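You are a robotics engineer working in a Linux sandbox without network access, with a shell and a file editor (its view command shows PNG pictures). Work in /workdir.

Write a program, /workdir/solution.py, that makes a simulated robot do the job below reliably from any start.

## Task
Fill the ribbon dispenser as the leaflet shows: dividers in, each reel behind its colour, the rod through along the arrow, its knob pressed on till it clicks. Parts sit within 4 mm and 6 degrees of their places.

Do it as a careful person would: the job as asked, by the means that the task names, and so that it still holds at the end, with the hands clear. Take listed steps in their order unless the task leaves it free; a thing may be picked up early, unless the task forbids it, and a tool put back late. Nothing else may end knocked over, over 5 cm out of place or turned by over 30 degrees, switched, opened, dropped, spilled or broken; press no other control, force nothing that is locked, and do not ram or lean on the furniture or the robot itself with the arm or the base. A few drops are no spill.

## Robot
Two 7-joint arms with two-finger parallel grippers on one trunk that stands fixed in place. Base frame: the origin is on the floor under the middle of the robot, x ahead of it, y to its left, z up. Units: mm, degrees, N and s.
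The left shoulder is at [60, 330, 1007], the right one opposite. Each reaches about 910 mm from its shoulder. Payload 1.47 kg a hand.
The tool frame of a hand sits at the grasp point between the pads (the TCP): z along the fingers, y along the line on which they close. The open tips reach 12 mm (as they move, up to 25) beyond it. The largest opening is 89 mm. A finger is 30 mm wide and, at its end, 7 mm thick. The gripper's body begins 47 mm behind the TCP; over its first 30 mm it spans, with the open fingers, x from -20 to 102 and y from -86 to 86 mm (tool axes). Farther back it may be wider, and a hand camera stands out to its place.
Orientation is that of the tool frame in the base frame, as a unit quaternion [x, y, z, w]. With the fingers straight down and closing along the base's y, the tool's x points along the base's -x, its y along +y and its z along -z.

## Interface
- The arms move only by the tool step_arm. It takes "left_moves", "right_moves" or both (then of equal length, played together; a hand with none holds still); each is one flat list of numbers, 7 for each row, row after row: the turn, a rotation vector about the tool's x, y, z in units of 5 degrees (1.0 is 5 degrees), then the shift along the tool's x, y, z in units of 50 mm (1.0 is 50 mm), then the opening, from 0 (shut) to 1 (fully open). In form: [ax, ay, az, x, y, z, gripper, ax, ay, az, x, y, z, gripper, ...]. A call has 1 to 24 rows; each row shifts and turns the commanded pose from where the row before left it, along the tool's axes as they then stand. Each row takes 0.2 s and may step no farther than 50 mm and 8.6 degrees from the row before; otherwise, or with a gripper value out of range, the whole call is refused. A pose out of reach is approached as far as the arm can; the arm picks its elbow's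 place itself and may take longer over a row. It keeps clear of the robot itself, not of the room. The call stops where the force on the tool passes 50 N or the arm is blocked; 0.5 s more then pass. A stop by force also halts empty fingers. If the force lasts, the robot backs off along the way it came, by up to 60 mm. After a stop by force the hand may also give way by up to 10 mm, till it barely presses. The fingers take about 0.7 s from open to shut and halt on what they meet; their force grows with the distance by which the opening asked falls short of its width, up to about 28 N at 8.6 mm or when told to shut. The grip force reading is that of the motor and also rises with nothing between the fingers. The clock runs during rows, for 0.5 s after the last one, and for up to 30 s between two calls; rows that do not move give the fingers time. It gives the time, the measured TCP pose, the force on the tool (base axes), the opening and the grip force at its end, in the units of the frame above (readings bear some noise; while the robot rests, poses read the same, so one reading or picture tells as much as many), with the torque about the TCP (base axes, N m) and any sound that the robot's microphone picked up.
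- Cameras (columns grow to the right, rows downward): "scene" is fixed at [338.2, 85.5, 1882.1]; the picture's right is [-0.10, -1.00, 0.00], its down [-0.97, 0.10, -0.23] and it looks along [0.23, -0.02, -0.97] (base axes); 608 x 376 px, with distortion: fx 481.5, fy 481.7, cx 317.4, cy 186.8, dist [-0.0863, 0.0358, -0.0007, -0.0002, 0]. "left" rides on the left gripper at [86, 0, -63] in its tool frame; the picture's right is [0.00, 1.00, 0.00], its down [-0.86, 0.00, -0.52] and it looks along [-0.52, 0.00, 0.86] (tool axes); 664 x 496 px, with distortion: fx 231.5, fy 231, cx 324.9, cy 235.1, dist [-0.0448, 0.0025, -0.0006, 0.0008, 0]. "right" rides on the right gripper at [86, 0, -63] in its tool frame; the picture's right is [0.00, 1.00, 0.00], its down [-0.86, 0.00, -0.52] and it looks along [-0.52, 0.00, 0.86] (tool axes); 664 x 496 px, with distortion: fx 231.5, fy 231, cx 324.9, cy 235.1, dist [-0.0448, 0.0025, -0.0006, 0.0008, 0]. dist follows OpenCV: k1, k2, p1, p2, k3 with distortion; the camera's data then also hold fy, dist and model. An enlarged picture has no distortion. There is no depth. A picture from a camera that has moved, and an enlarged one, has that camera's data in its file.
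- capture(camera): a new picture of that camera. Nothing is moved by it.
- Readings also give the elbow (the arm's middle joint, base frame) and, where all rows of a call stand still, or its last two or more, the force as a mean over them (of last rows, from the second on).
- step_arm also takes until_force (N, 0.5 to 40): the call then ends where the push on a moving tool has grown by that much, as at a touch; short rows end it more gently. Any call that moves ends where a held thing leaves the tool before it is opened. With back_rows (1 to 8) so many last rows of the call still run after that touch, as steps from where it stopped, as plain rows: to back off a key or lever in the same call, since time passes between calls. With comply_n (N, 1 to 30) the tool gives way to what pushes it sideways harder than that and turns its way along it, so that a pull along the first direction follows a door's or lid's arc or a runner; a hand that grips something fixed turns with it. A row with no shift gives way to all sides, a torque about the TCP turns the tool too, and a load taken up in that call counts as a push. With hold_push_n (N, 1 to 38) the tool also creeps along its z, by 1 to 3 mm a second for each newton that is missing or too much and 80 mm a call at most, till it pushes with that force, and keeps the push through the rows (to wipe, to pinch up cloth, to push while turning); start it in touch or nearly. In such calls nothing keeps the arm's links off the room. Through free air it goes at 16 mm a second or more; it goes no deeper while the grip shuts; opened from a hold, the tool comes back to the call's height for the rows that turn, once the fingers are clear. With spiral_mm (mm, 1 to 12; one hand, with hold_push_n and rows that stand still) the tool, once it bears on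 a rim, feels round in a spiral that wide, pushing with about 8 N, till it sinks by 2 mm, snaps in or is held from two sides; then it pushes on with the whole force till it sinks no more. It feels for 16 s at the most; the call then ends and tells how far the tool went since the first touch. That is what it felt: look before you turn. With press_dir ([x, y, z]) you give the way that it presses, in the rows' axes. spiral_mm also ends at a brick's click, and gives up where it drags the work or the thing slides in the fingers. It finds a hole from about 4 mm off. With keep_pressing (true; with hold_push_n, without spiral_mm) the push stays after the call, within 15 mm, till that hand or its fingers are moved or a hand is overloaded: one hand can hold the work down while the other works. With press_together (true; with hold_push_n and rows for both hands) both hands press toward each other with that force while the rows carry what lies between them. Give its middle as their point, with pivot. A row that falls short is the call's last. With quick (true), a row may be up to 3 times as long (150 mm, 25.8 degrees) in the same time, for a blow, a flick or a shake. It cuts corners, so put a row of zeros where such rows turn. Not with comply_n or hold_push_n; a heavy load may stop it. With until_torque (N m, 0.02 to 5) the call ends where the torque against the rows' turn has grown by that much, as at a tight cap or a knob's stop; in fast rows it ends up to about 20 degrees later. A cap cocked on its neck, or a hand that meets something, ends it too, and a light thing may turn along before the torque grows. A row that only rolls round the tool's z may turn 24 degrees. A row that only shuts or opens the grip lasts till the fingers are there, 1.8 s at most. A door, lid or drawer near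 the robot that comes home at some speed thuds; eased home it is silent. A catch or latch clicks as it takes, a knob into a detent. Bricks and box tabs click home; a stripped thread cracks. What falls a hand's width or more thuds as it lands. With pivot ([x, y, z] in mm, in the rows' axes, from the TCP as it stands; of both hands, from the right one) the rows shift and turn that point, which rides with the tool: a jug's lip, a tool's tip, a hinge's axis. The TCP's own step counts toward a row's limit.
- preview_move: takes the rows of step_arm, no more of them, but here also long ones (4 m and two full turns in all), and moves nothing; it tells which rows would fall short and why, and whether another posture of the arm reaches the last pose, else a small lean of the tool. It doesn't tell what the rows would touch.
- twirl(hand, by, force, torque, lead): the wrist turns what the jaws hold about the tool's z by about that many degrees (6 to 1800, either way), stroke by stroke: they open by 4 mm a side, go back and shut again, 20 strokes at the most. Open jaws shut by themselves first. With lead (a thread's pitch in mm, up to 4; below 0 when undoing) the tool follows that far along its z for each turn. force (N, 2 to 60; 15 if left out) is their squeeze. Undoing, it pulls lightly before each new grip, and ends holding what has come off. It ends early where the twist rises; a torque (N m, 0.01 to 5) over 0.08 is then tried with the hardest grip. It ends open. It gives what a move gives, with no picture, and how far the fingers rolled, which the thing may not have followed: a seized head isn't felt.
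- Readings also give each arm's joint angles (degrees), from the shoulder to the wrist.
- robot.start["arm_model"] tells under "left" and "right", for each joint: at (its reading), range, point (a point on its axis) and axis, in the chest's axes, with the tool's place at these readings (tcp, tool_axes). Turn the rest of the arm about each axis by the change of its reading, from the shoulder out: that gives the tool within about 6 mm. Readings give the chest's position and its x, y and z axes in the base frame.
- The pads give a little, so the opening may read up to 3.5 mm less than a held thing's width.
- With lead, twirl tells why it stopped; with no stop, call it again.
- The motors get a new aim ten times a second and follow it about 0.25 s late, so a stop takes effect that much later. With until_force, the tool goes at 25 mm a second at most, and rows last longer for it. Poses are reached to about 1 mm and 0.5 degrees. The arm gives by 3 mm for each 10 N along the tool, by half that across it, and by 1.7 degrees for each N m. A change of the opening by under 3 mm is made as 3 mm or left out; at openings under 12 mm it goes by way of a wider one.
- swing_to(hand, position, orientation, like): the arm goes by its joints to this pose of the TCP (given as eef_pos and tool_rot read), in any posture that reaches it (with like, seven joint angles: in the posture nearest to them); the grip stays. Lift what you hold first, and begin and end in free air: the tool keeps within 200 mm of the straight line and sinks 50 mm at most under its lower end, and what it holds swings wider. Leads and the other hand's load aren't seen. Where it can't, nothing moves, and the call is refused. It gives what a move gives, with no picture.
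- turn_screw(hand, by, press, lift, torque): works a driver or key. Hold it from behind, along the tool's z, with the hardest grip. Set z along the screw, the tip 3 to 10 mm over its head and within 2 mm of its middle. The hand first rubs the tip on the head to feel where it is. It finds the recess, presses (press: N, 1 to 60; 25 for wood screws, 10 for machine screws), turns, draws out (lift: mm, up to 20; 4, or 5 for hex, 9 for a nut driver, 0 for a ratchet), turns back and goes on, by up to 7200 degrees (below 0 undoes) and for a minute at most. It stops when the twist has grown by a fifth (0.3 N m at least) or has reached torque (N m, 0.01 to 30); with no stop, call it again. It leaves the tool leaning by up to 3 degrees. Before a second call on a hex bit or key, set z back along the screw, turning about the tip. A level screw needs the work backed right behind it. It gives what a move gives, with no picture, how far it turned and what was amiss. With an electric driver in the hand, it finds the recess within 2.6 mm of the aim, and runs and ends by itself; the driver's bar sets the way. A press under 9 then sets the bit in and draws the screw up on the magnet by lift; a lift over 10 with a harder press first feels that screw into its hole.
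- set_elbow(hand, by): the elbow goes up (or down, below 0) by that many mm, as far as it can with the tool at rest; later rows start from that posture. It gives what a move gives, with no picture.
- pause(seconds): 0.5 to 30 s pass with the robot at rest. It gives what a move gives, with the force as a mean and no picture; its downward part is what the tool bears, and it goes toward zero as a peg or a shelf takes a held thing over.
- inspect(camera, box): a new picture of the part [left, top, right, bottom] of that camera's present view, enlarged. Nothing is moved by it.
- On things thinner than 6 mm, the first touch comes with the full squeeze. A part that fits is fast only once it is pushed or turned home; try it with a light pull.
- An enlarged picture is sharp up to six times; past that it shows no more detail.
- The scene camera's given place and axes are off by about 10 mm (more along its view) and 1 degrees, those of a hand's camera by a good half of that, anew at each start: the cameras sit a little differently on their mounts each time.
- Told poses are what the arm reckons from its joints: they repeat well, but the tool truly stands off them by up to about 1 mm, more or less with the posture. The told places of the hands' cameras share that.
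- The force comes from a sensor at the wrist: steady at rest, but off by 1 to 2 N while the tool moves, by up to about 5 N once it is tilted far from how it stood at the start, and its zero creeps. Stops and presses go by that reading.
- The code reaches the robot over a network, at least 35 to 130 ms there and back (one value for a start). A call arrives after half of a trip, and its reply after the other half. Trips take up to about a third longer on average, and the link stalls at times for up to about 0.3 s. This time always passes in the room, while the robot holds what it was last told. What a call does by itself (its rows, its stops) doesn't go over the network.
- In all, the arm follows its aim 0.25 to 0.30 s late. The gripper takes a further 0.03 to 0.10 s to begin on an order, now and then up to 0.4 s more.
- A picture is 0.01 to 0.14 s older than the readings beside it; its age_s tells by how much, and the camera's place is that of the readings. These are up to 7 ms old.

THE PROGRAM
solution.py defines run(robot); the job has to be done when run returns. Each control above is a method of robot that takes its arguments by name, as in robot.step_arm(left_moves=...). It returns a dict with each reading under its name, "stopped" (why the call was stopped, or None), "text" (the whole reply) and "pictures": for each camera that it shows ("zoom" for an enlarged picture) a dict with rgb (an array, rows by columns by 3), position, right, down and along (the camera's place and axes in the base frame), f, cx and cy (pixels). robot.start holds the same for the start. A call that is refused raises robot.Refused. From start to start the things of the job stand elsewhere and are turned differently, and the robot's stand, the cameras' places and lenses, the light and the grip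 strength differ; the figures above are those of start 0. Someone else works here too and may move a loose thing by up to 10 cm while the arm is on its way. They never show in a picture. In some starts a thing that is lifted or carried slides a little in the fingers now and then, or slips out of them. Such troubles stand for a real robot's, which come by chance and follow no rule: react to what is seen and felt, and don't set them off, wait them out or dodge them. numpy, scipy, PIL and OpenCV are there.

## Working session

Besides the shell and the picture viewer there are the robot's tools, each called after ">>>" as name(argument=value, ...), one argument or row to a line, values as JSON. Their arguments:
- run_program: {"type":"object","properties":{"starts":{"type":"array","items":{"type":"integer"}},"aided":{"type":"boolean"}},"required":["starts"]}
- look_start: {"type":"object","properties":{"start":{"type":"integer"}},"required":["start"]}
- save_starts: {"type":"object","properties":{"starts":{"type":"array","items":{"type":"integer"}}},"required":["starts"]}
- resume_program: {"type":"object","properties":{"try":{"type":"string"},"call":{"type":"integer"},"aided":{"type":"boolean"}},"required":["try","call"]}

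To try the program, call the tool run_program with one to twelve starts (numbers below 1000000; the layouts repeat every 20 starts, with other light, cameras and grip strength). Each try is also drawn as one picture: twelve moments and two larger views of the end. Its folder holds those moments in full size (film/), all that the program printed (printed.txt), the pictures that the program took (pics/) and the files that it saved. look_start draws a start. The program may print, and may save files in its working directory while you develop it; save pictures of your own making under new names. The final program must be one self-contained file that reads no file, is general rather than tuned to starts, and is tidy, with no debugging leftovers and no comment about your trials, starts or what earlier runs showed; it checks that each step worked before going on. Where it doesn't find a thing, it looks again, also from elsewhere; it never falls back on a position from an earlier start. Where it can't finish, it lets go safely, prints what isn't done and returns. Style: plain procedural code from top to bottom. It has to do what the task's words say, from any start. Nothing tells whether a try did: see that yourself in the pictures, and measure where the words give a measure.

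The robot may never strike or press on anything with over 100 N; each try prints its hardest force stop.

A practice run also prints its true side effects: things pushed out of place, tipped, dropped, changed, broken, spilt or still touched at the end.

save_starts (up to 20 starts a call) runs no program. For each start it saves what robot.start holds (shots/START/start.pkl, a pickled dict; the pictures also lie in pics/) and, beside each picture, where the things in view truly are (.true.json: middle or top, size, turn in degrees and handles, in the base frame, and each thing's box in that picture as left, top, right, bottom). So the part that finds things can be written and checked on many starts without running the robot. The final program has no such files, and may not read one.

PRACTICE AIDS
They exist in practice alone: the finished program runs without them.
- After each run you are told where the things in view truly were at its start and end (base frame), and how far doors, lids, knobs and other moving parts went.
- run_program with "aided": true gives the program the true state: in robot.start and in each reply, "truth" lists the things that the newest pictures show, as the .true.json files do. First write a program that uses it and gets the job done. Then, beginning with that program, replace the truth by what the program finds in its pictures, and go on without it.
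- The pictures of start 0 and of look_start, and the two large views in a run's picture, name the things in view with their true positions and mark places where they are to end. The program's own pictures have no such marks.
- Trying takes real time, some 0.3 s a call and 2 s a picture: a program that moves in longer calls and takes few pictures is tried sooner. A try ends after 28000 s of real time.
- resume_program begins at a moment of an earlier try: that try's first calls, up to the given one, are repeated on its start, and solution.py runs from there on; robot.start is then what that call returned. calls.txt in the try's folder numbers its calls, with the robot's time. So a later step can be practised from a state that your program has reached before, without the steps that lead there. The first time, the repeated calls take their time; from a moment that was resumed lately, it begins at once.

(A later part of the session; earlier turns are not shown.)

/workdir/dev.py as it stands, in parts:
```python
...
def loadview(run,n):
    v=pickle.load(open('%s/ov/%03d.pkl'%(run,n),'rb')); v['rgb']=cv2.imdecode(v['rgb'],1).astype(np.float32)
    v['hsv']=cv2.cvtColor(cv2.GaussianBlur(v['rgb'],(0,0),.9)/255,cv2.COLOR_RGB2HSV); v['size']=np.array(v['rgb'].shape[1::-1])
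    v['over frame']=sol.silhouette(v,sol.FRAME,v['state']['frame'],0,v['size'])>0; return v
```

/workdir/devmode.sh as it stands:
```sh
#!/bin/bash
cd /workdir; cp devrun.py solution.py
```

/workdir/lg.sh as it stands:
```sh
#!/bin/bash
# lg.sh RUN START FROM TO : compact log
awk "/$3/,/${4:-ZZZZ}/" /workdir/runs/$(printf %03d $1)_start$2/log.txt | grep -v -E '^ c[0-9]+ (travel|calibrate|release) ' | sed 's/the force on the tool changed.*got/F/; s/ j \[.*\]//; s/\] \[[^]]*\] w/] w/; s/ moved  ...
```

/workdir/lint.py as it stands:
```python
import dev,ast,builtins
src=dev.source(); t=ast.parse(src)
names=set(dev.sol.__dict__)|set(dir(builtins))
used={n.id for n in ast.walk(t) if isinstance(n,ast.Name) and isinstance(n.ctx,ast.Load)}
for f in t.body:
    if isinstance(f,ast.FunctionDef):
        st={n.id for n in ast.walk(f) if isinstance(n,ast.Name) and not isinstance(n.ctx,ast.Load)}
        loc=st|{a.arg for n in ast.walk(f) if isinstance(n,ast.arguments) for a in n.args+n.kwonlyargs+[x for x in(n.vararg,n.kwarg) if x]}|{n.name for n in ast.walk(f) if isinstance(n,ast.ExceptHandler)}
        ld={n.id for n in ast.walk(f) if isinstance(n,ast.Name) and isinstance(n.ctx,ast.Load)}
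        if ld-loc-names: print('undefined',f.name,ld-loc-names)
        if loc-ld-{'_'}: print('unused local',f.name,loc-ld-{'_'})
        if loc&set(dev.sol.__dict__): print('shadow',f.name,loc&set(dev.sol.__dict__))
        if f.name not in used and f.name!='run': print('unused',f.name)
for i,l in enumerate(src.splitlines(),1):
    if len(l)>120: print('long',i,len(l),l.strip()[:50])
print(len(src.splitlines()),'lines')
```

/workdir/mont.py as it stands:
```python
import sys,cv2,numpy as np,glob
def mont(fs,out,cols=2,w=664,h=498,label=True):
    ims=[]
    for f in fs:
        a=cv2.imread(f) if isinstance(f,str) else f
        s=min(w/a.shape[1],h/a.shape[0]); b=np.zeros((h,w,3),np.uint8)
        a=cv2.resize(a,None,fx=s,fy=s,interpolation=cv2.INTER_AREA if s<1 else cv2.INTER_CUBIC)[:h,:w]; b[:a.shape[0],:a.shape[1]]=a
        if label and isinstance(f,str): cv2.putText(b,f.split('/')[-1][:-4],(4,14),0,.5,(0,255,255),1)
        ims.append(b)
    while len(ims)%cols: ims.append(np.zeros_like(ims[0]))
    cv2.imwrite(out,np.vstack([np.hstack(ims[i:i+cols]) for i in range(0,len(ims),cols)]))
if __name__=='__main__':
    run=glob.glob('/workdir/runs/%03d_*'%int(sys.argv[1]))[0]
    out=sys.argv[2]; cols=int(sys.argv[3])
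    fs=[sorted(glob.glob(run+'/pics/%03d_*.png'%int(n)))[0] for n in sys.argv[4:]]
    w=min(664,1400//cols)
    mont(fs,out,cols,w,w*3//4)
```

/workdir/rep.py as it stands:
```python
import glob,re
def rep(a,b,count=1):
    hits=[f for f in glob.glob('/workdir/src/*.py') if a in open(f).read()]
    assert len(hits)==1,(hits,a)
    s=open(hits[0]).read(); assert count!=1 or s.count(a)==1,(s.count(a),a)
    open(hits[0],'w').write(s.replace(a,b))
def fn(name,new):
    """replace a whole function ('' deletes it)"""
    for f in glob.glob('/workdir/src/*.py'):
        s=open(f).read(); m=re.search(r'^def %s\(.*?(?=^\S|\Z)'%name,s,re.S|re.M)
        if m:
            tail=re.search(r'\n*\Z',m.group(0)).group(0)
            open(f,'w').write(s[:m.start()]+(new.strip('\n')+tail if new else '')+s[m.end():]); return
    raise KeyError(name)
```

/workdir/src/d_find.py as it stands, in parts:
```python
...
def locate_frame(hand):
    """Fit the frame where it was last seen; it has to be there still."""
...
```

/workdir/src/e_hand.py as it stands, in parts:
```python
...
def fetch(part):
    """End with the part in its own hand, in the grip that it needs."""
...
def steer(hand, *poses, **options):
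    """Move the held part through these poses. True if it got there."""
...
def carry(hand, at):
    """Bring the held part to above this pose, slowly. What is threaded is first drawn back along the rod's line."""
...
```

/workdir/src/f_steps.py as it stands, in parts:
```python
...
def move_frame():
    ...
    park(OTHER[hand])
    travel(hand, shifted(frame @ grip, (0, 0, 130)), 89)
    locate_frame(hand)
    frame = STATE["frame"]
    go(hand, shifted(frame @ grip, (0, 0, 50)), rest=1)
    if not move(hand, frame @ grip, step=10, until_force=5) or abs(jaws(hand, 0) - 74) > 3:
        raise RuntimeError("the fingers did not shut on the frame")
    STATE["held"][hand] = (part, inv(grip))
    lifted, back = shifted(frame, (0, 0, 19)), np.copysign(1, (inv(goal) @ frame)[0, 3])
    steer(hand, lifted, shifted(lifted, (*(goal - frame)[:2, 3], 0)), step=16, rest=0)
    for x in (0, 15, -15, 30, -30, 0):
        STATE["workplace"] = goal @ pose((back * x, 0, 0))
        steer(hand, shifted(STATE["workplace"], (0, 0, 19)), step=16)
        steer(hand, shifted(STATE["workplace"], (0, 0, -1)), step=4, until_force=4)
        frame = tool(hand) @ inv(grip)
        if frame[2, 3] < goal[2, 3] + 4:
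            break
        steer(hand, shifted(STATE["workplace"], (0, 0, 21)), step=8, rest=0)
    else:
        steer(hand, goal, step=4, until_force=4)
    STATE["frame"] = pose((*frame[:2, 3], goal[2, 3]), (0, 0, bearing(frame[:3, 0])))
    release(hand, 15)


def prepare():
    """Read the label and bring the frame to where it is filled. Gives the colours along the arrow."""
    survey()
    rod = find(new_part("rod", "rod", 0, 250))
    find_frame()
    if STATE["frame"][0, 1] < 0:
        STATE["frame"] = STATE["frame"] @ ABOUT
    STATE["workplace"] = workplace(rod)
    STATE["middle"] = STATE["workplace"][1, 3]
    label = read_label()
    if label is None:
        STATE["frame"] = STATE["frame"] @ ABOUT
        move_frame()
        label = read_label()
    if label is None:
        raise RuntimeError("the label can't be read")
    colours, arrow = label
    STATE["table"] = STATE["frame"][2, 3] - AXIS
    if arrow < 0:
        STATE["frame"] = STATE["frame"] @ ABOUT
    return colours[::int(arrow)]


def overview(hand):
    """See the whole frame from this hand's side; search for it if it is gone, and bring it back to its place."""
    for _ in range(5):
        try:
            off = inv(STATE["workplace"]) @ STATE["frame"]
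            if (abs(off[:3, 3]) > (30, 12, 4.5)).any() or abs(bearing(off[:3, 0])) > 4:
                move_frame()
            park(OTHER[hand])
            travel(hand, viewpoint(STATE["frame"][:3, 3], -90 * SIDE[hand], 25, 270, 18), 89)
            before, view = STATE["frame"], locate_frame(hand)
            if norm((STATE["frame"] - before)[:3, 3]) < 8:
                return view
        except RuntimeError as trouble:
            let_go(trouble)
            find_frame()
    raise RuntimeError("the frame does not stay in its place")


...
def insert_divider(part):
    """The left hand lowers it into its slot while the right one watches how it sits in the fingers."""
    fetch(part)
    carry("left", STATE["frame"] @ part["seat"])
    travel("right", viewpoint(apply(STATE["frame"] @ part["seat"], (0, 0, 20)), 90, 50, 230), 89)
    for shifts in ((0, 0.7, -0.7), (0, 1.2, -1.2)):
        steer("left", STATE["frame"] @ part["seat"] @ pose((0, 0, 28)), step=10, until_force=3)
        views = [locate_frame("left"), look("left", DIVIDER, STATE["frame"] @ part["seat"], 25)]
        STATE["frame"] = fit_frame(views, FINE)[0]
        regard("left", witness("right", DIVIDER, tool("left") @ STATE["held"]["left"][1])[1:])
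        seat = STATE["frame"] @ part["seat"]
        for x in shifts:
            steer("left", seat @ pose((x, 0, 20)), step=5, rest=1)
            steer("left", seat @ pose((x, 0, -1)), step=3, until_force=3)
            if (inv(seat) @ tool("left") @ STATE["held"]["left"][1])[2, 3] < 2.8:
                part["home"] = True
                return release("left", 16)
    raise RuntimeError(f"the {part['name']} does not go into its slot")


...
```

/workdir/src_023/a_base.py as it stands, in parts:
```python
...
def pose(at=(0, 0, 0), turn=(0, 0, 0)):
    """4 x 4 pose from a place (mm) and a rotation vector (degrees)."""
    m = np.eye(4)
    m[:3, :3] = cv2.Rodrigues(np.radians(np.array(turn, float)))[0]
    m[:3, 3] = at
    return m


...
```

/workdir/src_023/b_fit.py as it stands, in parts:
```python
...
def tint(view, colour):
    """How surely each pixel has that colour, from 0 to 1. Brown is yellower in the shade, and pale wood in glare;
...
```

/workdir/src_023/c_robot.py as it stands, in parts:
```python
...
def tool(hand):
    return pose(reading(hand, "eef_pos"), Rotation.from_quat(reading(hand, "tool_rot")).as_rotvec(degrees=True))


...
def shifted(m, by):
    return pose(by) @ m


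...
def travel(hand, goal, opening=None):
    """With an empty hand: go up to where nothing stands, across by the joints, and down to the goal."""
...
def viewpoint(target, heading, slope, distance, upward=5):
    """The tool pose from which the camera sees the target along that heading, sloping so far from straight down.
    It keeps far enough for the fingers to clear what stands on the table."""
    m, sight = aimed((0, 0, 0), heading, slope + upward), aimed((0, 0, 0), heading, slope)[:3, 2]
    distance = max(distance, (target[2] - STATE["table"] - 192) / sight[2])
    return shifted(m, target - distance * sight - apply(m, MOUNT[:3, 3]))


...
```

```bash
cd /workdir; cat > e1.py <<'E'
from rep import *
s=open('src/f_steps.py').read()
a=s.index('    lifted, back = shifted(frame'); b=s.index('    STATE["frame"] = pose((*frame[:2, 3], goal[2, 3])')
s=s[:a]+'''    for x in np.copysign(1, (inv(goal) @ frame)[0, 3]) * np.array([0, 15, -15, 30, -30, 0]):
        place = STATE["workplace"] = goal @ pose((x, 0, 0))
        way = (frame, shifted(frame, (*(place - frame)[:2, 3], 0)), shifted(place, (0, 0, (frame - place)[2, 3])))
        steer(hand, *(shifted(m, (0, 0, 19)) for m in way), step=16)
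        steer(hand, shifted(place, (0, 0, -1)), step=4, until_force=4)
        frame = tool(hand) @ inv(grip)
        if frame[2, 3] < goal[2, 3] + 4:
            break
'''+s[b:]
open('src/f_steps.py','w').write(s)
rep('(30, 12, 4.5)','(30, 12, 4)')
rep('''    STATE["table"] = STATE["frame"][2, 3] - AXIS
''','''    STATE["table"], STATE["workplace"][2, 3] = STATE["frame"][2, 3] - AXIS, STATE["frame"][2, 3]
''')
rep('''    for shifts in ((0, 0.7, -0.7), (0, 1.2, -1.2)):
        steer("left", STATE["frame"] @ part["seat"] @ pose((0, 0, 28)), step=10, until_force=3)
''','''    for shifts in ((0, 0.7, -0.7), (0, 1.2, -1.2)):
        if not steer("left", STATE["frame"] @ part["seat"] @ pose((0, 0, 28)), step=10, until_force=3):
            raise RuntimeError(f"the {part['name']} met something above its slot")
''')
rep('''    fetch(part)
    carry("left", STATE["frame"] @ part["seat"])
    travel("right", viewpoint(''','''    fetch(part)
    carry("left", STATE["frame"] @ part["seat"])
    locate_frame("left")
    carry("left", STATE["frame"] @ part["seat"])
    travel("right", viewpoint(''')
E
python e1.py; python lint.py; grep -h 'insert_divider l' runs/02[0-3]_*/log.txt | awk '$6+0>805' | grep STOP | sed -E 's/ j \[.*\]//' | cut -c1-170 | head -20;  grep -h 'insert_divider l' runs/023_start100/log.txt | head -4 | sed -E 's/ j \[.*\]//' | cut -c1-170
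```

```text
1565 lines
 c158 insert_divider l: [582.7 -12.4 832.4] h-0 err [-0.23  0.03 11.35] [-0.08  0.1  -0.03] w 4.0 F [0.6, 0.0, -0.7] STOP
 c285 insert_divider l: [590.  -31.2 805.3] h0 err [ 0.56 -0.16 14.84] [-0.03 -0.26  0.08] w 3.9 F [-0.1, -0.2, -0.2] STOP
 c203 insert_divider l: [584.  -67.6 806.8] h-0 err [ 1.14  0.39 14.67] [ 0.07 -0.    0.07] w 4.0 F [0.4, 0.0, 0.0] STOP
 c237 insert_divider l: [583.8 -30.3 807.1] h0 err [ 1.31  0.13 15.19] [-0.16 -0.09  0.23] w 4.0 F [0.3, 0.0, 0.1] STOP
 c239 insert_divider l: [582.5 -31.5 807.1] h0 err [ 0.01 -0.37 15.19] [-0.16 -0.09  0.23] w 4.0 F [0.2, 0.0, 0.0] STOP
 c484 insert_divider l: [535.7  33.5 815.6] h0 err [-0.6  -0.52 19.25] [ 0.14 -0.11  0.14] w 4.2 F [-0.1, -0.9, -0.2] STOP
 c486 insert_divider l: [536.4  36.5 815.9] h0 err [ 0.13  0.08 19.53] [ 0.14 -0.11  0.14] w 4.2 F [-0.2, -1.1, -0.2] STOP
 c1656 insert_divider l: [535.1  32.2 805.3] h-0 err [-0.09 -0.13  5.15] [-0.11  0.37 -0.07] w 4.2 F [1.1, -0.6, 0.0] STOP
 c1762 insert_divider l: [536.7  36.5 814.3] h0 err [ 0.47 -0.06 17.86] [-0.33  0.08 -0.1 ] w 4.2 F [0.7, -0.5, -1.0] STOP
 c1872 insert_divider l: [535.3 116.7 805.6] h1 err [-0.02  0.02  9.96] [-0.08  0.06 -0.09] w 4.2 F [1.1, -1.3, -0.6] STOP
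 c1874 insert_divider l: [535.7 116.1 805.3] h1 err [0.37 0.12 9.67] [-0.08  0.06 -0.09] w 4.2 F [0.8, -0.6, -0.3] STOP
 c1876 insert_divider l: [535.2 117.3 805.5] h1 err [-0.1  -0.08  9.85] [ 0.16 -0.29 -0.06] w 4.2 F [0.7, -0.7, -0.1] STOP
 c1883 insert_divider l: [533.9 119.8 805.6] h2 err [-0.37  0.2   9.07] [0.13 0.19 0.11] w 4.2 F [0.5, -1.1, -0.7] STOP
 c1885 insert_divider l: [534.7 118.7 805.4] h2 err [0.39 0.3  8.89] [-0.33 -0.04  0.04] w 4.2 F [0.5, -0.3, -1.1] STOP
 c1887 insert_divider l: [534.2 120.4 805.6] h2 err [-0.03 -0.4   9.06] [ 0.14  0.21 -0.01] w 4.2 F [0.8, -0.8, -0.7] STOP
 c98 insert_divider l: [533.3 -50.3 820.4] h0 err [ 0.53 -0.    0.56] [-0.14 -0.08  0.33] w 3.8 F [0.1, 0.1, -0.3] 
 c103 insert_divider l: [533.7 -50.2 814.3] h0 err [0.2  0.05 0.55] [-0.11  0.04  0.24] w 3.8 F [0.1, 0.2, -0.1] 
 c104 insert_divider l: [533.3 -50.3 793.9] h-0 err [-0.19 -0.01  1.15] [-0.16  0.04 -0.23] w 3.8 F [0.3, 0.2, 0.5] STOP
 c130 insert_divider l: [533.  -12.4 821.4] h0 err [-0.23 -0.13  0.4 ] [-0.09 -0.21  0.  ] w 3.8 F [-0.1, 0.3, -0.1] 
```

```bash
cd /workdir; cat > e1.py <<'E'
from rep import *
rep('''        if not steer("left", STATE["frame"] @ part["seat"] @ pose((0, 0, 28)), step=10, until_force=3):
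            raise RuntimeError(f"the {part['name']} met something above its slot")
''','''        steer("left", STATE["frame"] @ part["seat"] @ pose((0, 0, 28)), step=10, until_force=3)
''')
E
python e1.py; python lint.py; cat devrun.py; ./devmode.sh; ls inject*; free -m
```

```text
1564 lines
import sys; sys.path.insert(0,'/workdir')
import dev; dev.hook()
def run(robot):
    try: dev.sol.run(robot)
    except KeyboardInterrupt: pass
inject_off.json
               total        used        free      shared  buff/cache   available
Mem:            3984         411        3416          13         430        3573
Swap:              0           0           0
```

>>> run_program(
  starts=[110,104,105,106,108,112,113,114],
  aided=true,
)

```text
start 110: the program ran to its end; ended at 907 s after 535 calls; force stops 0; side effects: none; picture: runs/024_start110/film.png
truly, at the start (base frame, mm): dispenser frame middle [467.0, 32.0, 768.0], turned 102.0 degrees; ribbon divider middle [585.0, 430.0, 768.0], turned -91.0 degrees; ribbon divider middle [584.0, 382.0, 768.0], turned -91.0 degrees; ribbon divider middle [583.0, 334.0, 768.0], turned -91.0 degrees; ribbon divider middle [582.0, 286.0, 768.0], turned -91.0 degrees; ribbon divider middle [582.0, 238.0, 768.0], turned -91.0 degrees; blue satin reel middle [589.0, -254.0, 771.0], turned 180.0 degrees; yellow satin reel middle [479.0, -329.0, 771.0], turned 180.0 degrees; red satin reel middle [479.0, -179.0, 771.0], turned 180.0 degrees; green satin reel middle [589.0, -179.0, 771.0], turned 180.0 degrees; purple satin reel middle [589.0, -329.0, 771.0], turned 180.0 degrees; orange satin reel middle [479.0, -254.0, 771.0], turned 180.0 degrees; ribbon rod middle [490.0, 335.0, 763.0], turned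 -1.0 degrees; rod end knob middle [430.0, 296.0, 762.0], turned -83.0 degrees; white reel tray middle [549.0, -254.0, 746.0], turned -90.0 degrees; pink parts tray middle [531.0, 335.0, 752.0], turned -91.0 degrees
truly, at the end (base frame, mm): dispenser frame middle [543.0, 48.0, 768.0], turned -90.0 degrees; ribbon divider middle [543.0, 47.0, 773.0], turned -90.0 degrees; ribbon divider middle [543.0, 86.0, 773.0], turned -90.0 degrees; ribbon divider middle [543.0, 123.0, 773.0], turned -90.0 degrees; ribbon divider middle [543.0, -28.0, 773.0], turned -90.0 degrees; ribbon divider middle [542.0, 10.0, 773.0], turned -90.0 degrees; blue satin reel middle [542.0, 142.0, 776.0], turned 180.0 degrees; yellow satin reel middle [543.0, 104.0, 776.0], turned 179.0 degrees; red satin reel middle [542.0, 67.0, 776.0], turned -180.0 degrees; green satin reel middle [543.0, 28.0, 776.0], turned 180.0 degrees; purple satin reel middle [542.0, -10.0, 776.0], turned -180.0 degrees; orange satin reel middle [543.0, -48.0, 776.0], turned 180.0 degrees; ribbon rod middle [542.0, 50.0, 775.0], turned 0.0 degrees; rod end knob middle [542.0, -82.0, 775.0], turned 180.0 degrees; pink parts tray middle [531.0, 334.0, 752.0], turned -91.0 degrees; white reel tray middle [549.0, -254.0, 746.0], turned -90.0 degrees
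The dispenser is filled.

start 104: the program ran to its end; ended at 988 s after 567 calls; force stops 0; side effects: none; picture: runs/024_start104/film.png
truly, at the start (base frame, mm): dispenser frame middle [541.0, 82.0, 768.0], turned -20.0 degrees; ribbon divider middle [636.0, 470.0, 768.0], turned -93.0 degrees; ribbon divider middle [634.0, 422.0, 768.0], turned -93.0 degrees; ribbon divider middle [631.0, 374.0, 768.0], turned -93.0 degrees; ribbon divider middle [629.0, 326.0, 768.0], turned -93.0 degrees; ribbon divider middle [626.0, 278.0, 768.0], turned -93.0 degrees; blue satin reel middle [611.0, -196.0, 771.0], turned 180.0 degrees; yellow satin reel middle [500.0, -270.0, 771.0], turned 180.0 degrees; red satin reel middle [502.0, -120.0, 771.0], turned 180.0 degrees; green satin reel middle [612.0, -121.0, 771.0], turned 180.0 degrees; purple satin reel middle [610.0, -271.0, 771.0], turned 180.0 degrees; orange satin reel middle [501.0, -195.0, 771.0], turned 180.0 degrees; ribbon rod middle [539.0, 379.0, 763.0], turned -3.0 degrees; rod end knob middle [477.0, 342.0, 762.0], turned -85.0 degrees; white reel tray middle [571.0, -195.0, 746.0], turned -90.0 degrees
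truly, at the end (base frame, mm): dispenser frame middle [489.0, 91.0, 768.0], turned -90.0 degrees; ribbon divider middle [490.0, 129.0, 773.0], turned -90.0 degrees; ribbon divider middle [490.0, 167.0, 773.0], turned -90.0 degrees; ribbon divider middle [489.0, 91.0, 773.0], turned -90.0 degrees; ribbon divider middle [488.0, 15.0, 773.0], turned -90.0 degrees; ribbon divider middle [489.0, 53.0, 773.0], turned -90.0 degrees; blue satin reel middle [491.0, 187.0, 776.0], turned -1.0 degrees; yellow satin reel middle [489.0, 148.0, 776.0], turned -1.0 degrees; red satin reel middle [490.0, 109.0, 776.0], turned 0.0 degrees; green satin reel middle [490.0, 72.0, 776.0], turned 0.0 degrees; purple satin reel middle [489.0, 34.0, 776.0], turned 0.0 degrees; orange satin reel middle [488.0, -4.0, 776.0], turned -1.0 degrees; ribbon rod middle [489.0, 93.0, 775.0], turned 0.0 degrees; rod end knob middle [488.0, -39.0, 775.0], turned 1.0 degrees; pink parts tray middle [579.0, 377.0, 752.0], turned -93.0 degrees; white reel tray middle [571.0, -195.0, 746.0], turned -90.0 degrees
Trouble: the knob slipped out.
The dispenser is filled.

start 105: the program ran to its end; ended at 916 s after 537 calls; force stops 0; side effects: none; picture: runs/024_start105/film.png
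truly, at the start (base frame, mm): dispenser frame middle [461.0, -109.0, 768.0], turned -173.0 degrees; ribbon divider middle [537.0, 276.0, 768.0], turned -90.0 degrees; ribbon divider middle [537.0, 228.0, 768.0], turned -90.0 degrees; ribbon divider middle [537.0, 180.0, 768.0], turned -90.0 degrees; ribbon divider middle [537.0, 132.0, 768.0], turned -90.0 degrees; ribbon divider middle [537.0, 84.0, 768.0], turned -90.0 degrees; blue satin reel middle [509.0, -401.0, 771.0], turned 176.0 degrees; yellow satin reel middle [395.0, -468.0, 771.0], turned 176.0 degrees; red satin reel middle [405.0, -319.0, 771.0], turned 176.0 degrees; green satin reel middle [514.0, -326.0, 771.0], turned 176.0 degrees; purple satin reel middle [504.0, -476.0, 771.0], turned 176.0 degrees; orange satin reel middle [400.0, -393.0, 771.0], turned 176.0 degrees; ribbon rod middle [444.0, 180.0, 763.0], turned 0.0 degrees; rod end knob middle [385.0, 140.0, 762.0], turned -82.0 degrees; white reel tray middle [470.0, -398.0, 746.0], turned -94.0 degrees; pink parts tray middle [485.0, 180.0, 752.0], turned -90.0 degrees
truly, at the end (base frame, mm): dispenser frame middle [494.0, -104.0, 768.0], turned -90.0 degrees; ribbon divider middle [493.0, -28.0, 773.0], turned -90.0 degrees; ribbon divider middle [495.0, -142.0, 773.0], turned -89.0 degrees; ribbon divider middle [494.0, -66.0, 773.0], turned -89.0 degrees; ribbon divider middle [495.0, -180.0, 773.0], turned -89.0 degrees; ribbon divider middle [494.0, -104.0, 773.0], turned -89.0 degrees; blue satin reel middle [494.0, -10.0, 776.0], turned 0.0 degrees; yellow satin reel middle [495.0, -48.0, 776.0], turned -180.0 degrees; red satin reel middle [494.0, -85.0, 776.0], turned 0.0 degrees; green satin reel middle [494.0,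 -123.0, 776.0], turned -178.0 degrees; purple satin reel middle [495.0, -161.0, 776.0], turned 0.0 degrees; orange satin reel middle [495.0, -199.0, 776.0], turned 1.0 degrees; ribbon rod middle [494.0, -101.0, 775.0], turned 1.0 degrees; rod end knob middle [495.0, -234.0, 775.0], turned 1.0 degrees; white reel tray middle [470.0, -398.0, 746.0], turned -94.0 degrees; pink parts tray middle [485.0, 180.0, 752.0], turned -90.0 degrees
The dispenser is filled.

start 106: the program ran to its end; ended at 940 s after 553 calls; force stops 0; side effects: none; picture: runs/024_start106/film.png
truly, at the start (base frame, mm): dispenser frame middle [566.0, -27.0, 768.0], turned 117.0 degrees; ribbon divider middle [637.0, 376.0, 768.0], turned -90.0 degrees; ribbon divider middle [637.0, 328.0, 768.0], turned -90.0 degrees; ribbon divider middle [637.0, 280.0, 768.0], turned -90.0 degrees; ribbon divider middle [637.0, 232.0, 768.0], turned -90.0 degrees; ribbon divider middle [637.0, 184.0, 768.0], turned -90.0 degrees; blue satin reel middle [620.0, -310.0, 771.0], turned -180.0 degrees; yellow satin reel middle [510.0, -385.0, 771.0], turned -180.0 degrees; red satin reel middle [510.0, -235.0, 771.0], turned -180.0 degrees; green satin reel middle [620.0, -235.0, 771.0], turned -180.0 degrees; purple satin reel middle [620.0, -385.0, 771.0], turned -180.0 degrees; orange satin reel middle [510.0, -310.0, 771.0], turned -180.0 degrees; ribbon rod middle [544.0, 280.0, 763.0], turned 0.0 degrees; rod end knob middle [485.0, 240.0, 762.0], turned -82.0 degrees; pink parts tray middle [585.0, 280.0, 752.0], turned -90.0 degrees; white reel tray middle [580.0, -310.0, 746.0], turned -90.0 degrees
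truly, at the end (base frame, mm): dispenser frame middle [592.0, -6.0, 768.0], turned -90.0 degrees; ribbon divider middle [591.0, -6.0, 773.0], turned -90.0 degrees; ribbon divider middle [592.0, 70.0, 773.0], turned -90.0 degrees; ribbon divider middle [592.0, 32.0, 773.0], turned -90.0 degrees; ribbon divider middle [592.0, -82.0, 773.0], turned -90.0 degrees; ribbon divider middle [592.0, -44.0, 773.0], turned -90.0 degrees; blue satin reel middle [593.0, 88.0, 776.0], turned 180.0 degrees; yellow satin reel middle [592.0, 50.0, 776.0], turned -180.0 degrees; red satin reel middle [592.0, 13.0, 776.0], turned 180.0 degrees; green satin reel middle [592.0, -25.0, 776.0], turned 180.0 degrees; purple satin reel middle [592.0, -63.0, 776.0], turned -179.0 degrees; orange satin reel middle [592.0, -102.0, 776.0], turned 0.0 degrees; ribbon rod middle [591.0, -3.0, 775.0], turned 0.0 degrees; rod end knob middle [592.0, -136.0, 775.0], turned 0.0 degrees; white reel tray middle [580.0, -310.0, 746.0], turned -90.0 degrees; pink parts tray middle [585.0, 280.0, 752.0], turned -90.0 degrees
The dispenser is filled.

start 108: the program ran to its end; ended at 1004 s after 572 calls; force stops 0; side effects: none; picture: runs/024_start108/film.png
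truly, at the start (base frame, mm): dispenser frame middle [574.0, -89.0, 768.0], turned -10.0 degrees; ribbon divider middle [687.0, 326.0, 768.0], turned -90.0 degrees; ribbon divider middle [687.0, 278.0, 768.0], turned -90.0 degrees; ribbon divider middle [687.0, 230.0, 768.0], turned -90.0 degrees; ribbon divider middle [687.0, 182.0, 768.0], turned -90.0 degrees; ribbon divider middle [687.0, 134.0, 768.0], turned -90.0 degrees; blue satin reel middle [674.0, -339.0, 771.0], turned -180.0 degrees; yellow satin reel middle [564.0, -414.0, 771.0], turned -180.0 degrees; red satin reel middle [564.0, -264.0, 771.0], turned -180.0 degrees; green satin reel middle [674.0, -264.0, 771.0], turned -180.0 degrees; purple satin reel middle [674.0, -414.0, 771.0], turned -180.0 degrees; orange satin reel middle [564.0, -339.0, 771.0], turned -180.0 degrees; ribbon rod middle [594.0, 230.0, 763.0], turned 0.0 degrees; rod end knob middle [535.0, 190.0, 762.0], turned -82.0 degrees; white reel tray middle [634.0, -339.0, 746.0], turned -90.0 degrees; pink parts tray middle [635.0, 230.0, 752.0], turned -90.0 degrees
truly, at the end (base frame, mm): dispenser frame middle [539.0, -48.0, 768.0], turned -90.0 degrees; ribbon divider middle [539.0, -9.0, 773.0], turned -90.0 degrees; ribbon divider middle [539.0, 29.0, 773.0], turned -90.0 degrees; ribbon divider middle [539.0, -47.0, 773.0], turned -90.0 degrees; ribbon divider middle [539.0, -123.0, 773.0], turned -90.0 degrees; ribbon divider middle [539.0, -85.0, 773.0], turned -89.0 degrees; blue satin reel middle [539.0, 48.0, 776.0], turned -180.0 degrees; yellow satin reel middle [538.0, 9.0, 776.0], turned 0.0 degrees; red satin reel middle [539.0, -28.0, 776.0], turned 0.0 degrees; green satin reel middle [539.0, -67.0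, 776.0], turned 0.0 degrees; purple satin reel middle [539.0, -105.0, 776.0], turned 0.0 degrees; orange satin reel middle [538.0, -143.0, 776.0], turned 0.0 degrees; ribbon rod middle [538.0, -45.0, 775.0], turned 0.0 degrees; rod end knob middle [539.0, -177.0, 775.0], turned 0.0 degrees; white reel tray middle [635.0, -339.0, 746.0], turned -90.0 degrees; pink parts tray middle [635.0, 231.0, 752.0], turned -90.0 degrees
The dispenser is filled.

start 112: the program ran to its end; ended at 889 s after 545 calls; force stops 0; side effects: none; picture: runs/024_start112/film.png
truly, at the start (base frame, mm): dispenser frame middle [490.0, -114.0, 768.0], turned 65.0 degrees; ribbon divider middle [535.0, 279.0, 768.0], turned -90.0 degrees; ribbon divider middle [535.0, 231.0, 768.0], turned -90.0 degrees; ribbon divider middle [535.0, 183.0, 768.0], turned -90.0 degrees; ribbon divider middle [536.0, 135.0, 768.0], turned -90.0 degrees; ribbon divider middle [536.0, 87.0, 768.0], turned -90.0 degrees; blue satin reel middle [520.0, -410.0, 771.0], turned -180.0 degrees; yellow satin reel middle [410.0, -485.0, 771.0], turned -180.0 degrees; red satin reel middle [410.0, -335.0, 771.0], turned -180.0 degrees; green satin reel middle [520.0, -335.0, 771.0], turned -180.0 degrees; purple satin reel middle [520.0, -485.0, 771.0], turned -180.0 degrees; orange satin reel middle [410.0, -410.0, 771.0], turned -180.0 degrees; ribbon rod middle [443.0, 182.0, 763.0], turned 0.0 degrees; rod end knob middle [384.0, 142.0, 762.0], turned -81.0 degrees; pink parts tray middle [483.0, 182.0, 752.0], turned -90.0 degrees; white reel tray middle [480.0, -410.0, 746.0], turned -90.0 degrees
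truly, at the end (base frame, mm): dispenser frame middle [492.0, -93.0, 768.0], turned -90.0 degrees; ribbon divider middle [492.0, -17.0, 773.0], turned -89.0 degrees; ribbon divider middle [492.0, -55.0, 773.0], turned -89.0 degrees; ribbon divider middle [492.0, -93.0, 773.0], turned -90.0 degrees; ribbon divider middle [492.0, -169.0, 773.0], turned -90.0 degrees; ribbon divider middle [492.0, -131.0, 773.0], turned -89.0 degrees; blue satin reel middle [492.0, 2.0, 776.0], turned -179.0 degrees; yellow satin reel middle [491.0, -36.0, 776.0], turned -180.0 degrees; red satin reel middle [493.0, -74.0, 776.0], turned 0.0 degrees; green satin reel middle [493.0, -112.0, 776.0], turned 0.0 degrees; purple satin reel middle [493.0, -150.0, 776.0], turned 0.0 degrees; orange satin reel middle [492.0, -188.0, 776.0], turned 0.0 degrees; ribbon rod middle [492.0, -90.0, 775.0], turned 0.0 degrees; rod end knob middle [492.0, -223.0, 775.0], turned 0.0 degrees; white reel tray middle [481.0, -410.0, 746.0], turned -90.0 degrees; pink parts tray middle [483.0, 182.0, 752.0], turned -90.0 degrees
The dispenser is filled.

start 113: the program ran to its end; ended at 950 s after 530 calls; force stops 0; side effects: none; picture: runs/024_start113/film.png
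truly, at the start (base frame, mm): dispenser frame middle [513.0, -79.0, 768.0], turned -40.0 degrees; ribbon divider middle [637.0, 326.0, 768.0], turned -90.0 degrees; ribbon divider middle [637.0, 278.0, 768.0], turned -90.0 degrees; ribbon divider middle [637.0, 230.0, 768.0], turned -90.0 degrees; ribbon divider middle [637.0, 182.0, 768.0], turned -90.0 degrees; ribbon divider middle [637.0, 134.0, 768.0], turned -90.0 degrees; blue satin reel middle [616.0, -354.0, 771.0], turned 176.0 degrees; yellow satin reel middle [501.0, -421.0, 771.0], turned 176.0 degrees; red satin reel middle [511.0, -272.0, 771.0], turned 176.0 degrees; green satin reel middle [621.0, -279.0, 771.0], turned 176.0 degrees; purple satin reel middle [611.0, -429.0, 771.0], turned 176.0 degrees; orange satin reel middle [506.0, -347.0, 771.0], turned 176.0 degrees; ribbon rod middle [544.0, 230.0, 763.0], turned 0.0 degrees; rod end knob middle [485.0, 190.0, 762.0], turned -82.0 degrees; white reel tray middle [576.0, -351.0, 746.0], turned -94.0 degrees
truly, at the end (base frame, mm): dispenser frame middle [594.0, -49.0, 768.0], turned -90.0 degrees; ribbon divider middle [594.0, -49.0, 773.0], turned -90.0 degrees; ribbon divider middle [594.0, 27.0, 773.0], turned -90.0 degrees; ribbon divider middle [594.0, -11.0, 773.0], turned -90.0 degrees; ribbon divider middle [594.0, -125.0, 773.0], turned -90.0 degrees; ribbon divider middle [594.0, -88.0, 773.0], turned -90.0 degrees; blue satin reel middle [592.0, 44.0, 776.0], turned 180.0 degrees; yellow satin reel middle [594.0, 8.0, 776.0], turned 180.0 degrees; red satin reel middle [594.0, -30.0, 776.0], turned 1.0 degrees; green satin reel middle [595.0, -68.0, 776.0], turned 0.0 degrees; purple satin reel middle [595.0, -106.0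, 776.0], turned 0.0 degrees; orange satin reel middle [594.0, -144.0, 776.0], turned 180.0 degrees; ribbon rod middle [593.0, -47.0, 775.0], turned 0.0 degrees; rod end knob middle [594.0, -179.0, 775.0], turned 0.0 degrees; white reel tray middle [576.0, -351.0, 746.0], turned -94.0 degrees; pink parts tray middle [585.0, 230.0, 752.0], turned -90.0 degrees
The dispenser is filled.

start 114: the program ran to its end; ended at 970 s after 503 calls; force stops 0; side effects: none; picture: runs/024_start114/film.png
truly, at the start (base frame, mm): dispenser frame middle [638.0, -15.0, 768.0], turned -175.0 degrees; ribbon divider middle [737.0, 426.0, 768.0], turned -90.0 degrees; ribbon divider middle [737.0, 378.0, 768.0], turned -90.0 degrees; ribbon divider middle [737.0, 330.0, 768.0], turned -90.0 degrees; ribbon divider middle [737.0, 282.0, 768.0], turned -90.0 degrees; ribbon divider middle [737.0, 234.0, 768.0], turned -90.0 degrees; blue satin reel middle [716.0, -243.0, 771.0], turned -175.0 degrees; yellow satin reel middle [612.0, -327.0, 771.0], turned -175.0 degrees; red satin reel middle [600.0, -177.0, 771.0], turned -175.0 degrees; green satin reel middle [709.0, -168.0, 771.0], turned -175.0 degrees; purple satin reel middle [722.0, -318.0, 771.0], turned -175.0 degrees; orange satin reel middle [606.0, -252.0, 771.0], turned -175.0 degrees; ribbon rod middle [644.0, 330.0, 763.0], turned 0.0 degrees; rod end knob middle [585.0, 290.0, 762.0], turned -82.0 degrees; white reel tray middle [676.0, -246.0, 746.0], turned -85.0 degrees
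truly, at the end (base frame, mm): dispenser frame middle [589.0, -32.0, 775.0], turned -90.0 degrees; ribbon divider middle [737.0, 426.0, 768.0], turned -90.0 degrees; ribbon divider middle [737.0, 378.0, 768.0], turned -90.0 degrees; ribbon divider middle [737.0, 330.0, 768.0], turned -90.0 degrees; ribbon divider middle [737.0, 282.0, 768.0], turned -90.0 degrees; ribbon divider middle [737.0, 234.0, 768.0], turned -90.0 degrees; blue satin reel middle [716.0, -243.0, 771.0], turned -168.0 degrees; yellow satin reel middle [612.0, -327.0, 771.0], turned -168.0 degrees; red satin reel middle [602.0, -195.0, 771.0], turned 121.0 degrees; green satin reel middle [709.0, -168.0, 771.0], turned -168.0 degrees; purple satin reel middle [722.0, -318.0, 771.0], turned -168.0 degrees; orange satin reel middle [606.0, -252.0, 771.0], turned -168.0 degrees; ribbon rod middle [644.0, 330.0, 763.0], turned 0.0 degrees; rod end knob middle [585.0, 290.0, 762.0], turned -82.0 degrees; pink parts tray middle [685.0, 330.0, 752.0], turned -90.0 degrees; white reel tray middle [676.0, -246.0, 746.0], turned -85.0 degrees
Trouble: the frame is not where it was.
Trouble: the frame is not where it was.
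Trouble: the frame is not where it was.
Trouble: the frame is not where it was.
Trouble: the frame is not where it was.
Trouble: the frame does not stay in its place.
Trouble: the frame is not where it was.
Trouble: the frame is not where it was.
Trouble: the frame is not where it was.
Trouble: the frame is not where it was.
Trouble: the frame is not where it was.
Trouble: the frame does not stay in its place.
Trouble: the frame is not where it was.
Trouble: the frame is not where it was.
Trouble: the frame is not where it was.
Trouble: the frame is not where it was.
Trouble: the frame is not where it was.
Trouble: the frame does not stay in its place.
Trouble: the frame is not where it was.
Trouble: the frame is not where it was.
Trouble: the frame is not where it was.
Trouble: the frame is not where it was.
Trouble: the frame is not where it was.
Trouble: the frame does not stay in its place.
Trouble: the frame is not where it was.
Trouble: the frame is not where it was.
Trouble: the frame is not where it was.
Trouble: the frame is not where it was.
Trouble: the frame is not where it was.
Trouble: the frame does not stay in its place.
Trouble: the frame is not where it was.
Trouble: the frame is not where it was.
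Trouble: the frame is not where it was.
Trouble: the frame is not where it was.
Trouble: the frame is not where it was.
Trouble: the frame does not stay in its place.
Stopped: too many troubles. Not done: divider 1, divider 2, divider 3, divider 4, divider 5, blue reel, yellow reel, red reel, green reel, purple reel, orange reel, rod, knob.
```

```bash
cd /workdir; W=175 ./lg.sh 24 114 '>> find frame' | grep -v judge | head -50
```

```text
>> find frame
 fit7 recognise FRAME pics [58] q0.65 [637.3 -15.7 776.6|-0.3 -0.3 4.6] vs [-0.7 -0.7 0.6] yaw -175.0 tilt 0
 c59 find l: [ 588.9 -111. 930. ] h0 err [-0.1 -0.31 0. ] w 88.8 F [0.2, -0.2, -0.3] 
 TRUE 60 ribbon dispenser leaflet [973.0, -31.0, 873.0] -91.0 0 new
 fit8 recognise FRAME pics [58, 60] q0.75 [637.2 -15.6 776.7|-0.2 -0.3 4.6] vs [-0.7 -0.6 0.7] yaw -175.0 tilt 0
<< find [637.2 -15.6 776.7|-0.2 -0.3 4.6]
>> workplace
<< workplace [589.1 -32.0 776.0|0.0 0.0 -90.0]
>> read_label
 fit9 sight_frame FRAME pics [64] q0.60 [637.4 -15.7 775.9|-0.0 -0.0 -175.1] vs [-0.6 -0.7 -0.1] yaw -175.0 tilt 0
 fit10 sight_frame FRAME pics [64] q0.60 [637.4 -15.7 775.9|-0.0 -0.0 -175.1] vs [-0.6 -0.7 -0.1] yaw -175.0 tilt 0
<< read_label (['blue', 'yellow', 'red', 'green', 'purple', 'orange'], np.float32(1.0))
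>> move_frame
 fit11 sight_frame FRAME pics [70] q0.84 [637.9 -15.1 775.7|-0.0 -0.0 -175.2] vs [-0.1 -0.1 -0.3] yaw -175.0 tilt 0
 c71 move_frame r: [637.7 -14.8 818. ] h5 err [-0.17 0.25 -0.05] w 88.3 F [0.5, -0.2, 0.3] 
 c72 move_frame r: [637.3 -15.1 767.9] h5 err [-0.57 -0.05 -0.15] w 88.3 F [0.4, -0.5, 0.2] 
 c73 move_frame r: [637.4 -15.2 768.1] h5 w 74.0 F [1.0, 0.0, 0.4] 
 c74 move_frame r: [589.2 -32. 787. ] h90 err [ 0.08 0. -0.05] w 74.0 F [0.0, -0.2, -1.6] 
 ! call 75 stopped in row 4 (right hand): F []
 c75 move_frame r: [589.1 -31.7 779. ] h90 err [-0.02 0.3 11.68] w 74.0 F [0.2, -0.2, -1.8] STOP
 c76 move_frame r: [589.4 -17. 798.9] h90 err [0.28 0. 0.9 ] w 74.0 F [0.0, -0.3, -2.1] 
 ! call 77 stopped in row 8 (right hand): F []
 c77 move_frame r: [589.4 -16.8 775.7] h90 err [0.28 0.2 8.38] w 74.0 F [0.0, -0.2, -2.2] STOP
 c78 move_frame r: [589.3 -47.4 795.9] h90 err [ 0.18 -0.4 1.2 ] w 74.0 F [-0.1, 0.1, -2.4] 
 ! call 79 stopped in row 7 (right hand): F []
 c79 move_frame r: [588.4 -46.6 777. ] h90 err [-0.72 0.4 9.68] w 74.0 F [0.4, -0.2, -1.7] STOP
 c80 move_frame r: [589.3 -1.8 795.7] h90 err [ 0.18 0.2 -0.3 ] w 74.0 F [0.3, -0.2, -2.2] 
 ! call 81 stopped in row 8 (right hand): F []
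 c81 move_frame r: [588.9 -1.9 774.5] h90 err [-0.22 0.1 7.18] w 74.0 F [0.2, -0.4, -1.5] STOP
 c82 move_frame r: [589.5 -62. 794. ] h90 err [0.38 0. 0.5 ] w 74.0 F [0.5, -0.6, -2.1] 
 ! call 83 stopped in row 6 (right hand): F []
 c83 move_frame r: [589.7 -62.2 777.2] h90 err [ 0.58 -0.2 9.88] w 74.0 F [0.3, -0.4, -2.0] STOP
 c84 move_frame r: [589.2 -31.3 795.9] h90 err [ 0.08 0.7 -0.3 ] w 74.0 F [0.1, -0.2, -2.1] 
 ! call 85 stopped in row 8 (right hand): F []
 c85 move_frame r: [589.1 -32.6 775.6] h90 err [-0.02 -0.6 8.28] w 74.0 F [-0.1, -0.6, -1.5] STOP
 TRUE 93 dispenser frame [589.0, -30.0, 775.0] -90.0 3 was [638. -15. 768.]
 TRUE 93 red satin reel [602.0, -192.0, 771.0] 118.0 92 was [ 600. -177. 771.]
 fit12 sight_frame FRAME pics [93] q0.32 [587.4 -32.6 776.9|0.0 0.0 -90.6] vs [-1.6 -2.6 -6.1] yaw -90.0 tilt 3
 fit13 sight_frame FRAME pics [93] q0.32 [587.4 -32.6 776.9|0.0 0.0 -90.6] vs [-1.6 -2.6 -6.1] yaw -90.0 tilt 3
>> let_go
PRINT Trouble: the frame is not where it was.
>> find frame
 fit14 recognise FRAME pics [99] q0.73 [589.1 -31.2 785.1|-0.5 1.8 89.7] vs [ 0.2 -1.5 2.1] yaw -90.0 tilt 3
 c100 find l: [ 588.5 -126.1 929.5] h0 err [-0.5 0.12 -0.43] w 88.8 F [0.1, 0.3, -0.8] 
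 fit15 recognise FRAME pics [99, 101] q0.82 [588.7 -30.6 783.2|-0.6 3.7 90.0] vs [-0.2 -1.1 0.2] yaw -90.0 tilt 3
<< find [588.7 -30.6 783.2|-0.6 3.7 90.0]
>> move_frame
 fit16 sight_frame FRAME pics [106] q0.60 [589.5 -30.0 783.0|0.0 -0.1 -90.2] vs [ 0.5 -0. 0. ] yaw -90.0 tilt 3
 fit17 sight_frame FRAME pics [106] q0.60 [589.5 -30.0 783.0|0.0 -0.1 -90.2] vs [ 0.5 -0. 0. ] yaw -90.0 tilt 3
 c107 move_frame r: [589.4 -31. 825.3] h-90 err [-0.09 -0.98 -0.1 ] w 88.3 F [0.5, -0.2, 0.0] 
```

View /workdir/runs/024_start114/film.png

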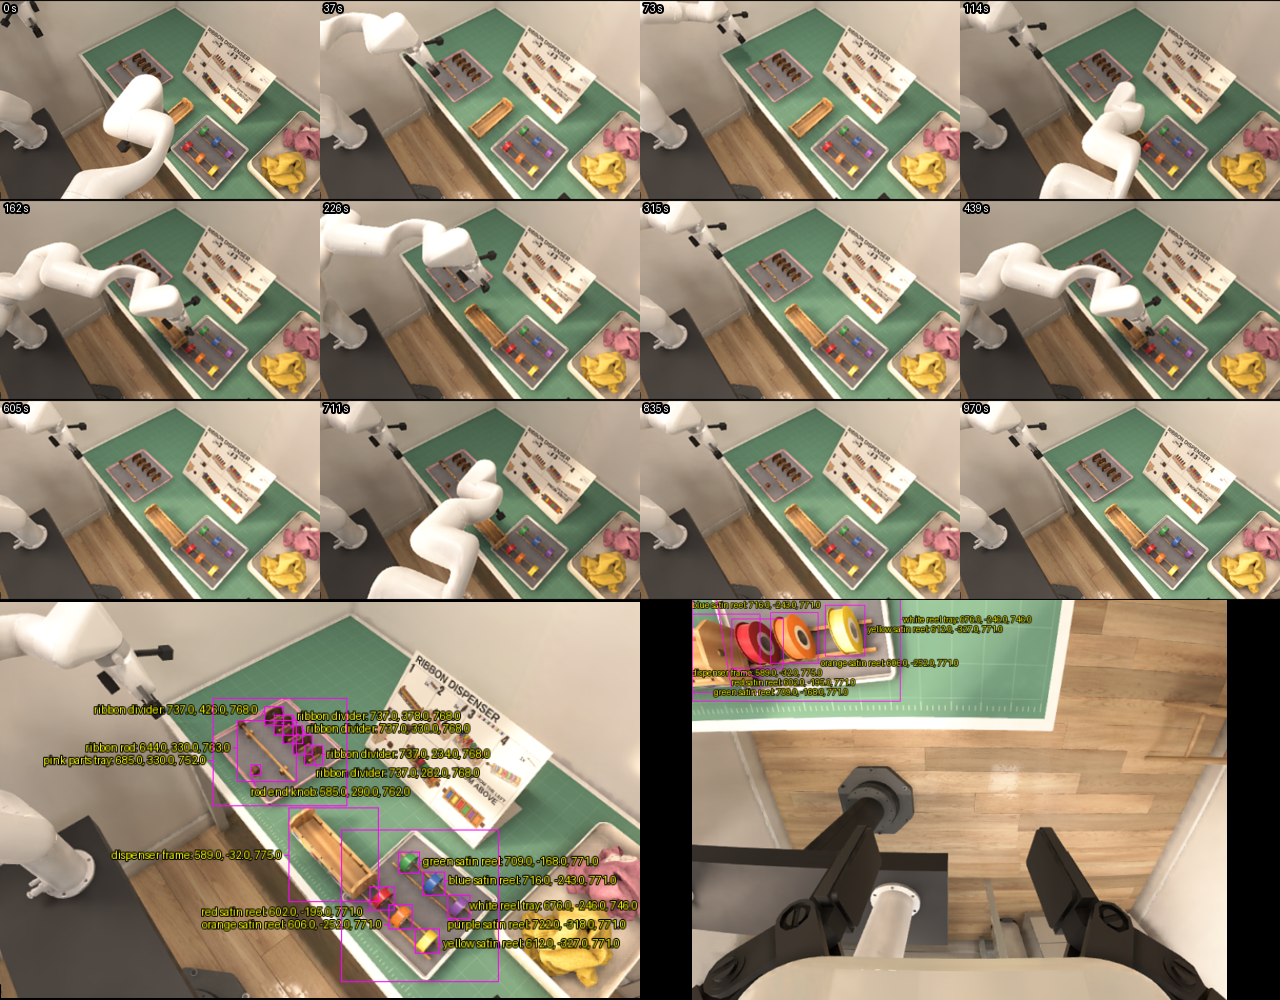

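```bash
cd /workdir; head -12 runs/024_start114/log.txt | cut -c1-150 | grep -v travel; grep -n -E '<<|>>' runs/024_start114/log.txt | head -12; ls runs/024_start114/ov/*.pkl | head -24 | xargs -n1 basename | tr '\n' ' '; cat > t41.py <<'E'
from dev import *
import dev,sys
run=sys.argv[1]; ns=[int(a) for a in sys.argv[2:]]
ims=[]
for n in ns:
    v=loadview(run,n); v['hsv']=cv2.cvtColor(cv2.GaussianBlur(v['rgb'],(0,0),.9)/255,cv2.COLOR_RGB2HSV)
    a=np.clip(v['rgb'],0,255).astype(np.uint8)[...,::-1]; m=(tint(v,'mat')*255).astype(np.uint8)
    ims.append(np.vstack([cv2.resize(a,(480,360)),cv2.resize(cv2.cvtColor(m,cv2.COLOR_GRAY2BGR),(480,360))]))
cv2.imwrite('my/t41.png',np.hstack(ims))
E
```

```text
/workdir/runs/024_start114
   TRUE 5 dispenser frame [638.0, -15.0, 768.0] -175.0 0 new
   TRUE 5 ribbon divider [737.0, 426.0, 768.0] -90.0 0 new
   TRUE 5 ribbon divider [737.0, 378.0, 768.0] -90.0 0 was [737. 426. 768.]
   TRUE 5 ribbon divider [737.0, 330.0, 768.0] -90.0 0 was [737. 378. 768.]
   TRUE 5 ribbon divider [737.0, 282.0, 768.0] -90.0 0 was [737. 330. 768.]
   TRUE 5 ribbon divider [737.0, 234.0, 768.0] -90.0 0 was [737. 282. 768.]
   TRUE 5 blue satin reel [716.0, -243.0, 771.0] -175.0 90 new
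   TRUE 5 yellow satin reel [612.0, -327.0, 771.0] -175.0 90 new
   TRUE 5 red satin reel [600.0, -177.0, 771.0] -175.0 90 new
34:>> survey
43:<< [('front', 489), ('back', 872), ('wall', 684)]
44:>> find rod
50:<< find [644.1 447.5 762.1|-0.0 -0.3 -89.9]
51:>> find frame
57:<< find [637.2 -15.6 776.7|-0.2 -0.3 4.6]
58:>> workplace
59:<< workplace [589.1 -32.0 776.0|0.0 0.0 -90.0]
60:>> read_label
65:<< read_label (['blue', 'yellow', 'red', 'green', 'purple', 'orange'], np.float32(1.0))
66:>> move_frame
101:>> let_go
005.pkl 007.pkl 009.pkl 011.pkl 013.pkl 018.pkl 020.pkl 022.pkl 024.pkl 026.pkl 031.pkl 036.pkl 041.pkl 046.pkl 051.pkl 052.pkl 054.pkl 057.pkl 058.pkl 060.pkl 064.pkl 070.pkl 093.pkl 098.pkl 
```

```bash
cd /workdir; python t41.py runs/024_start114 31 36 51 57
```

```text
(no output)
```

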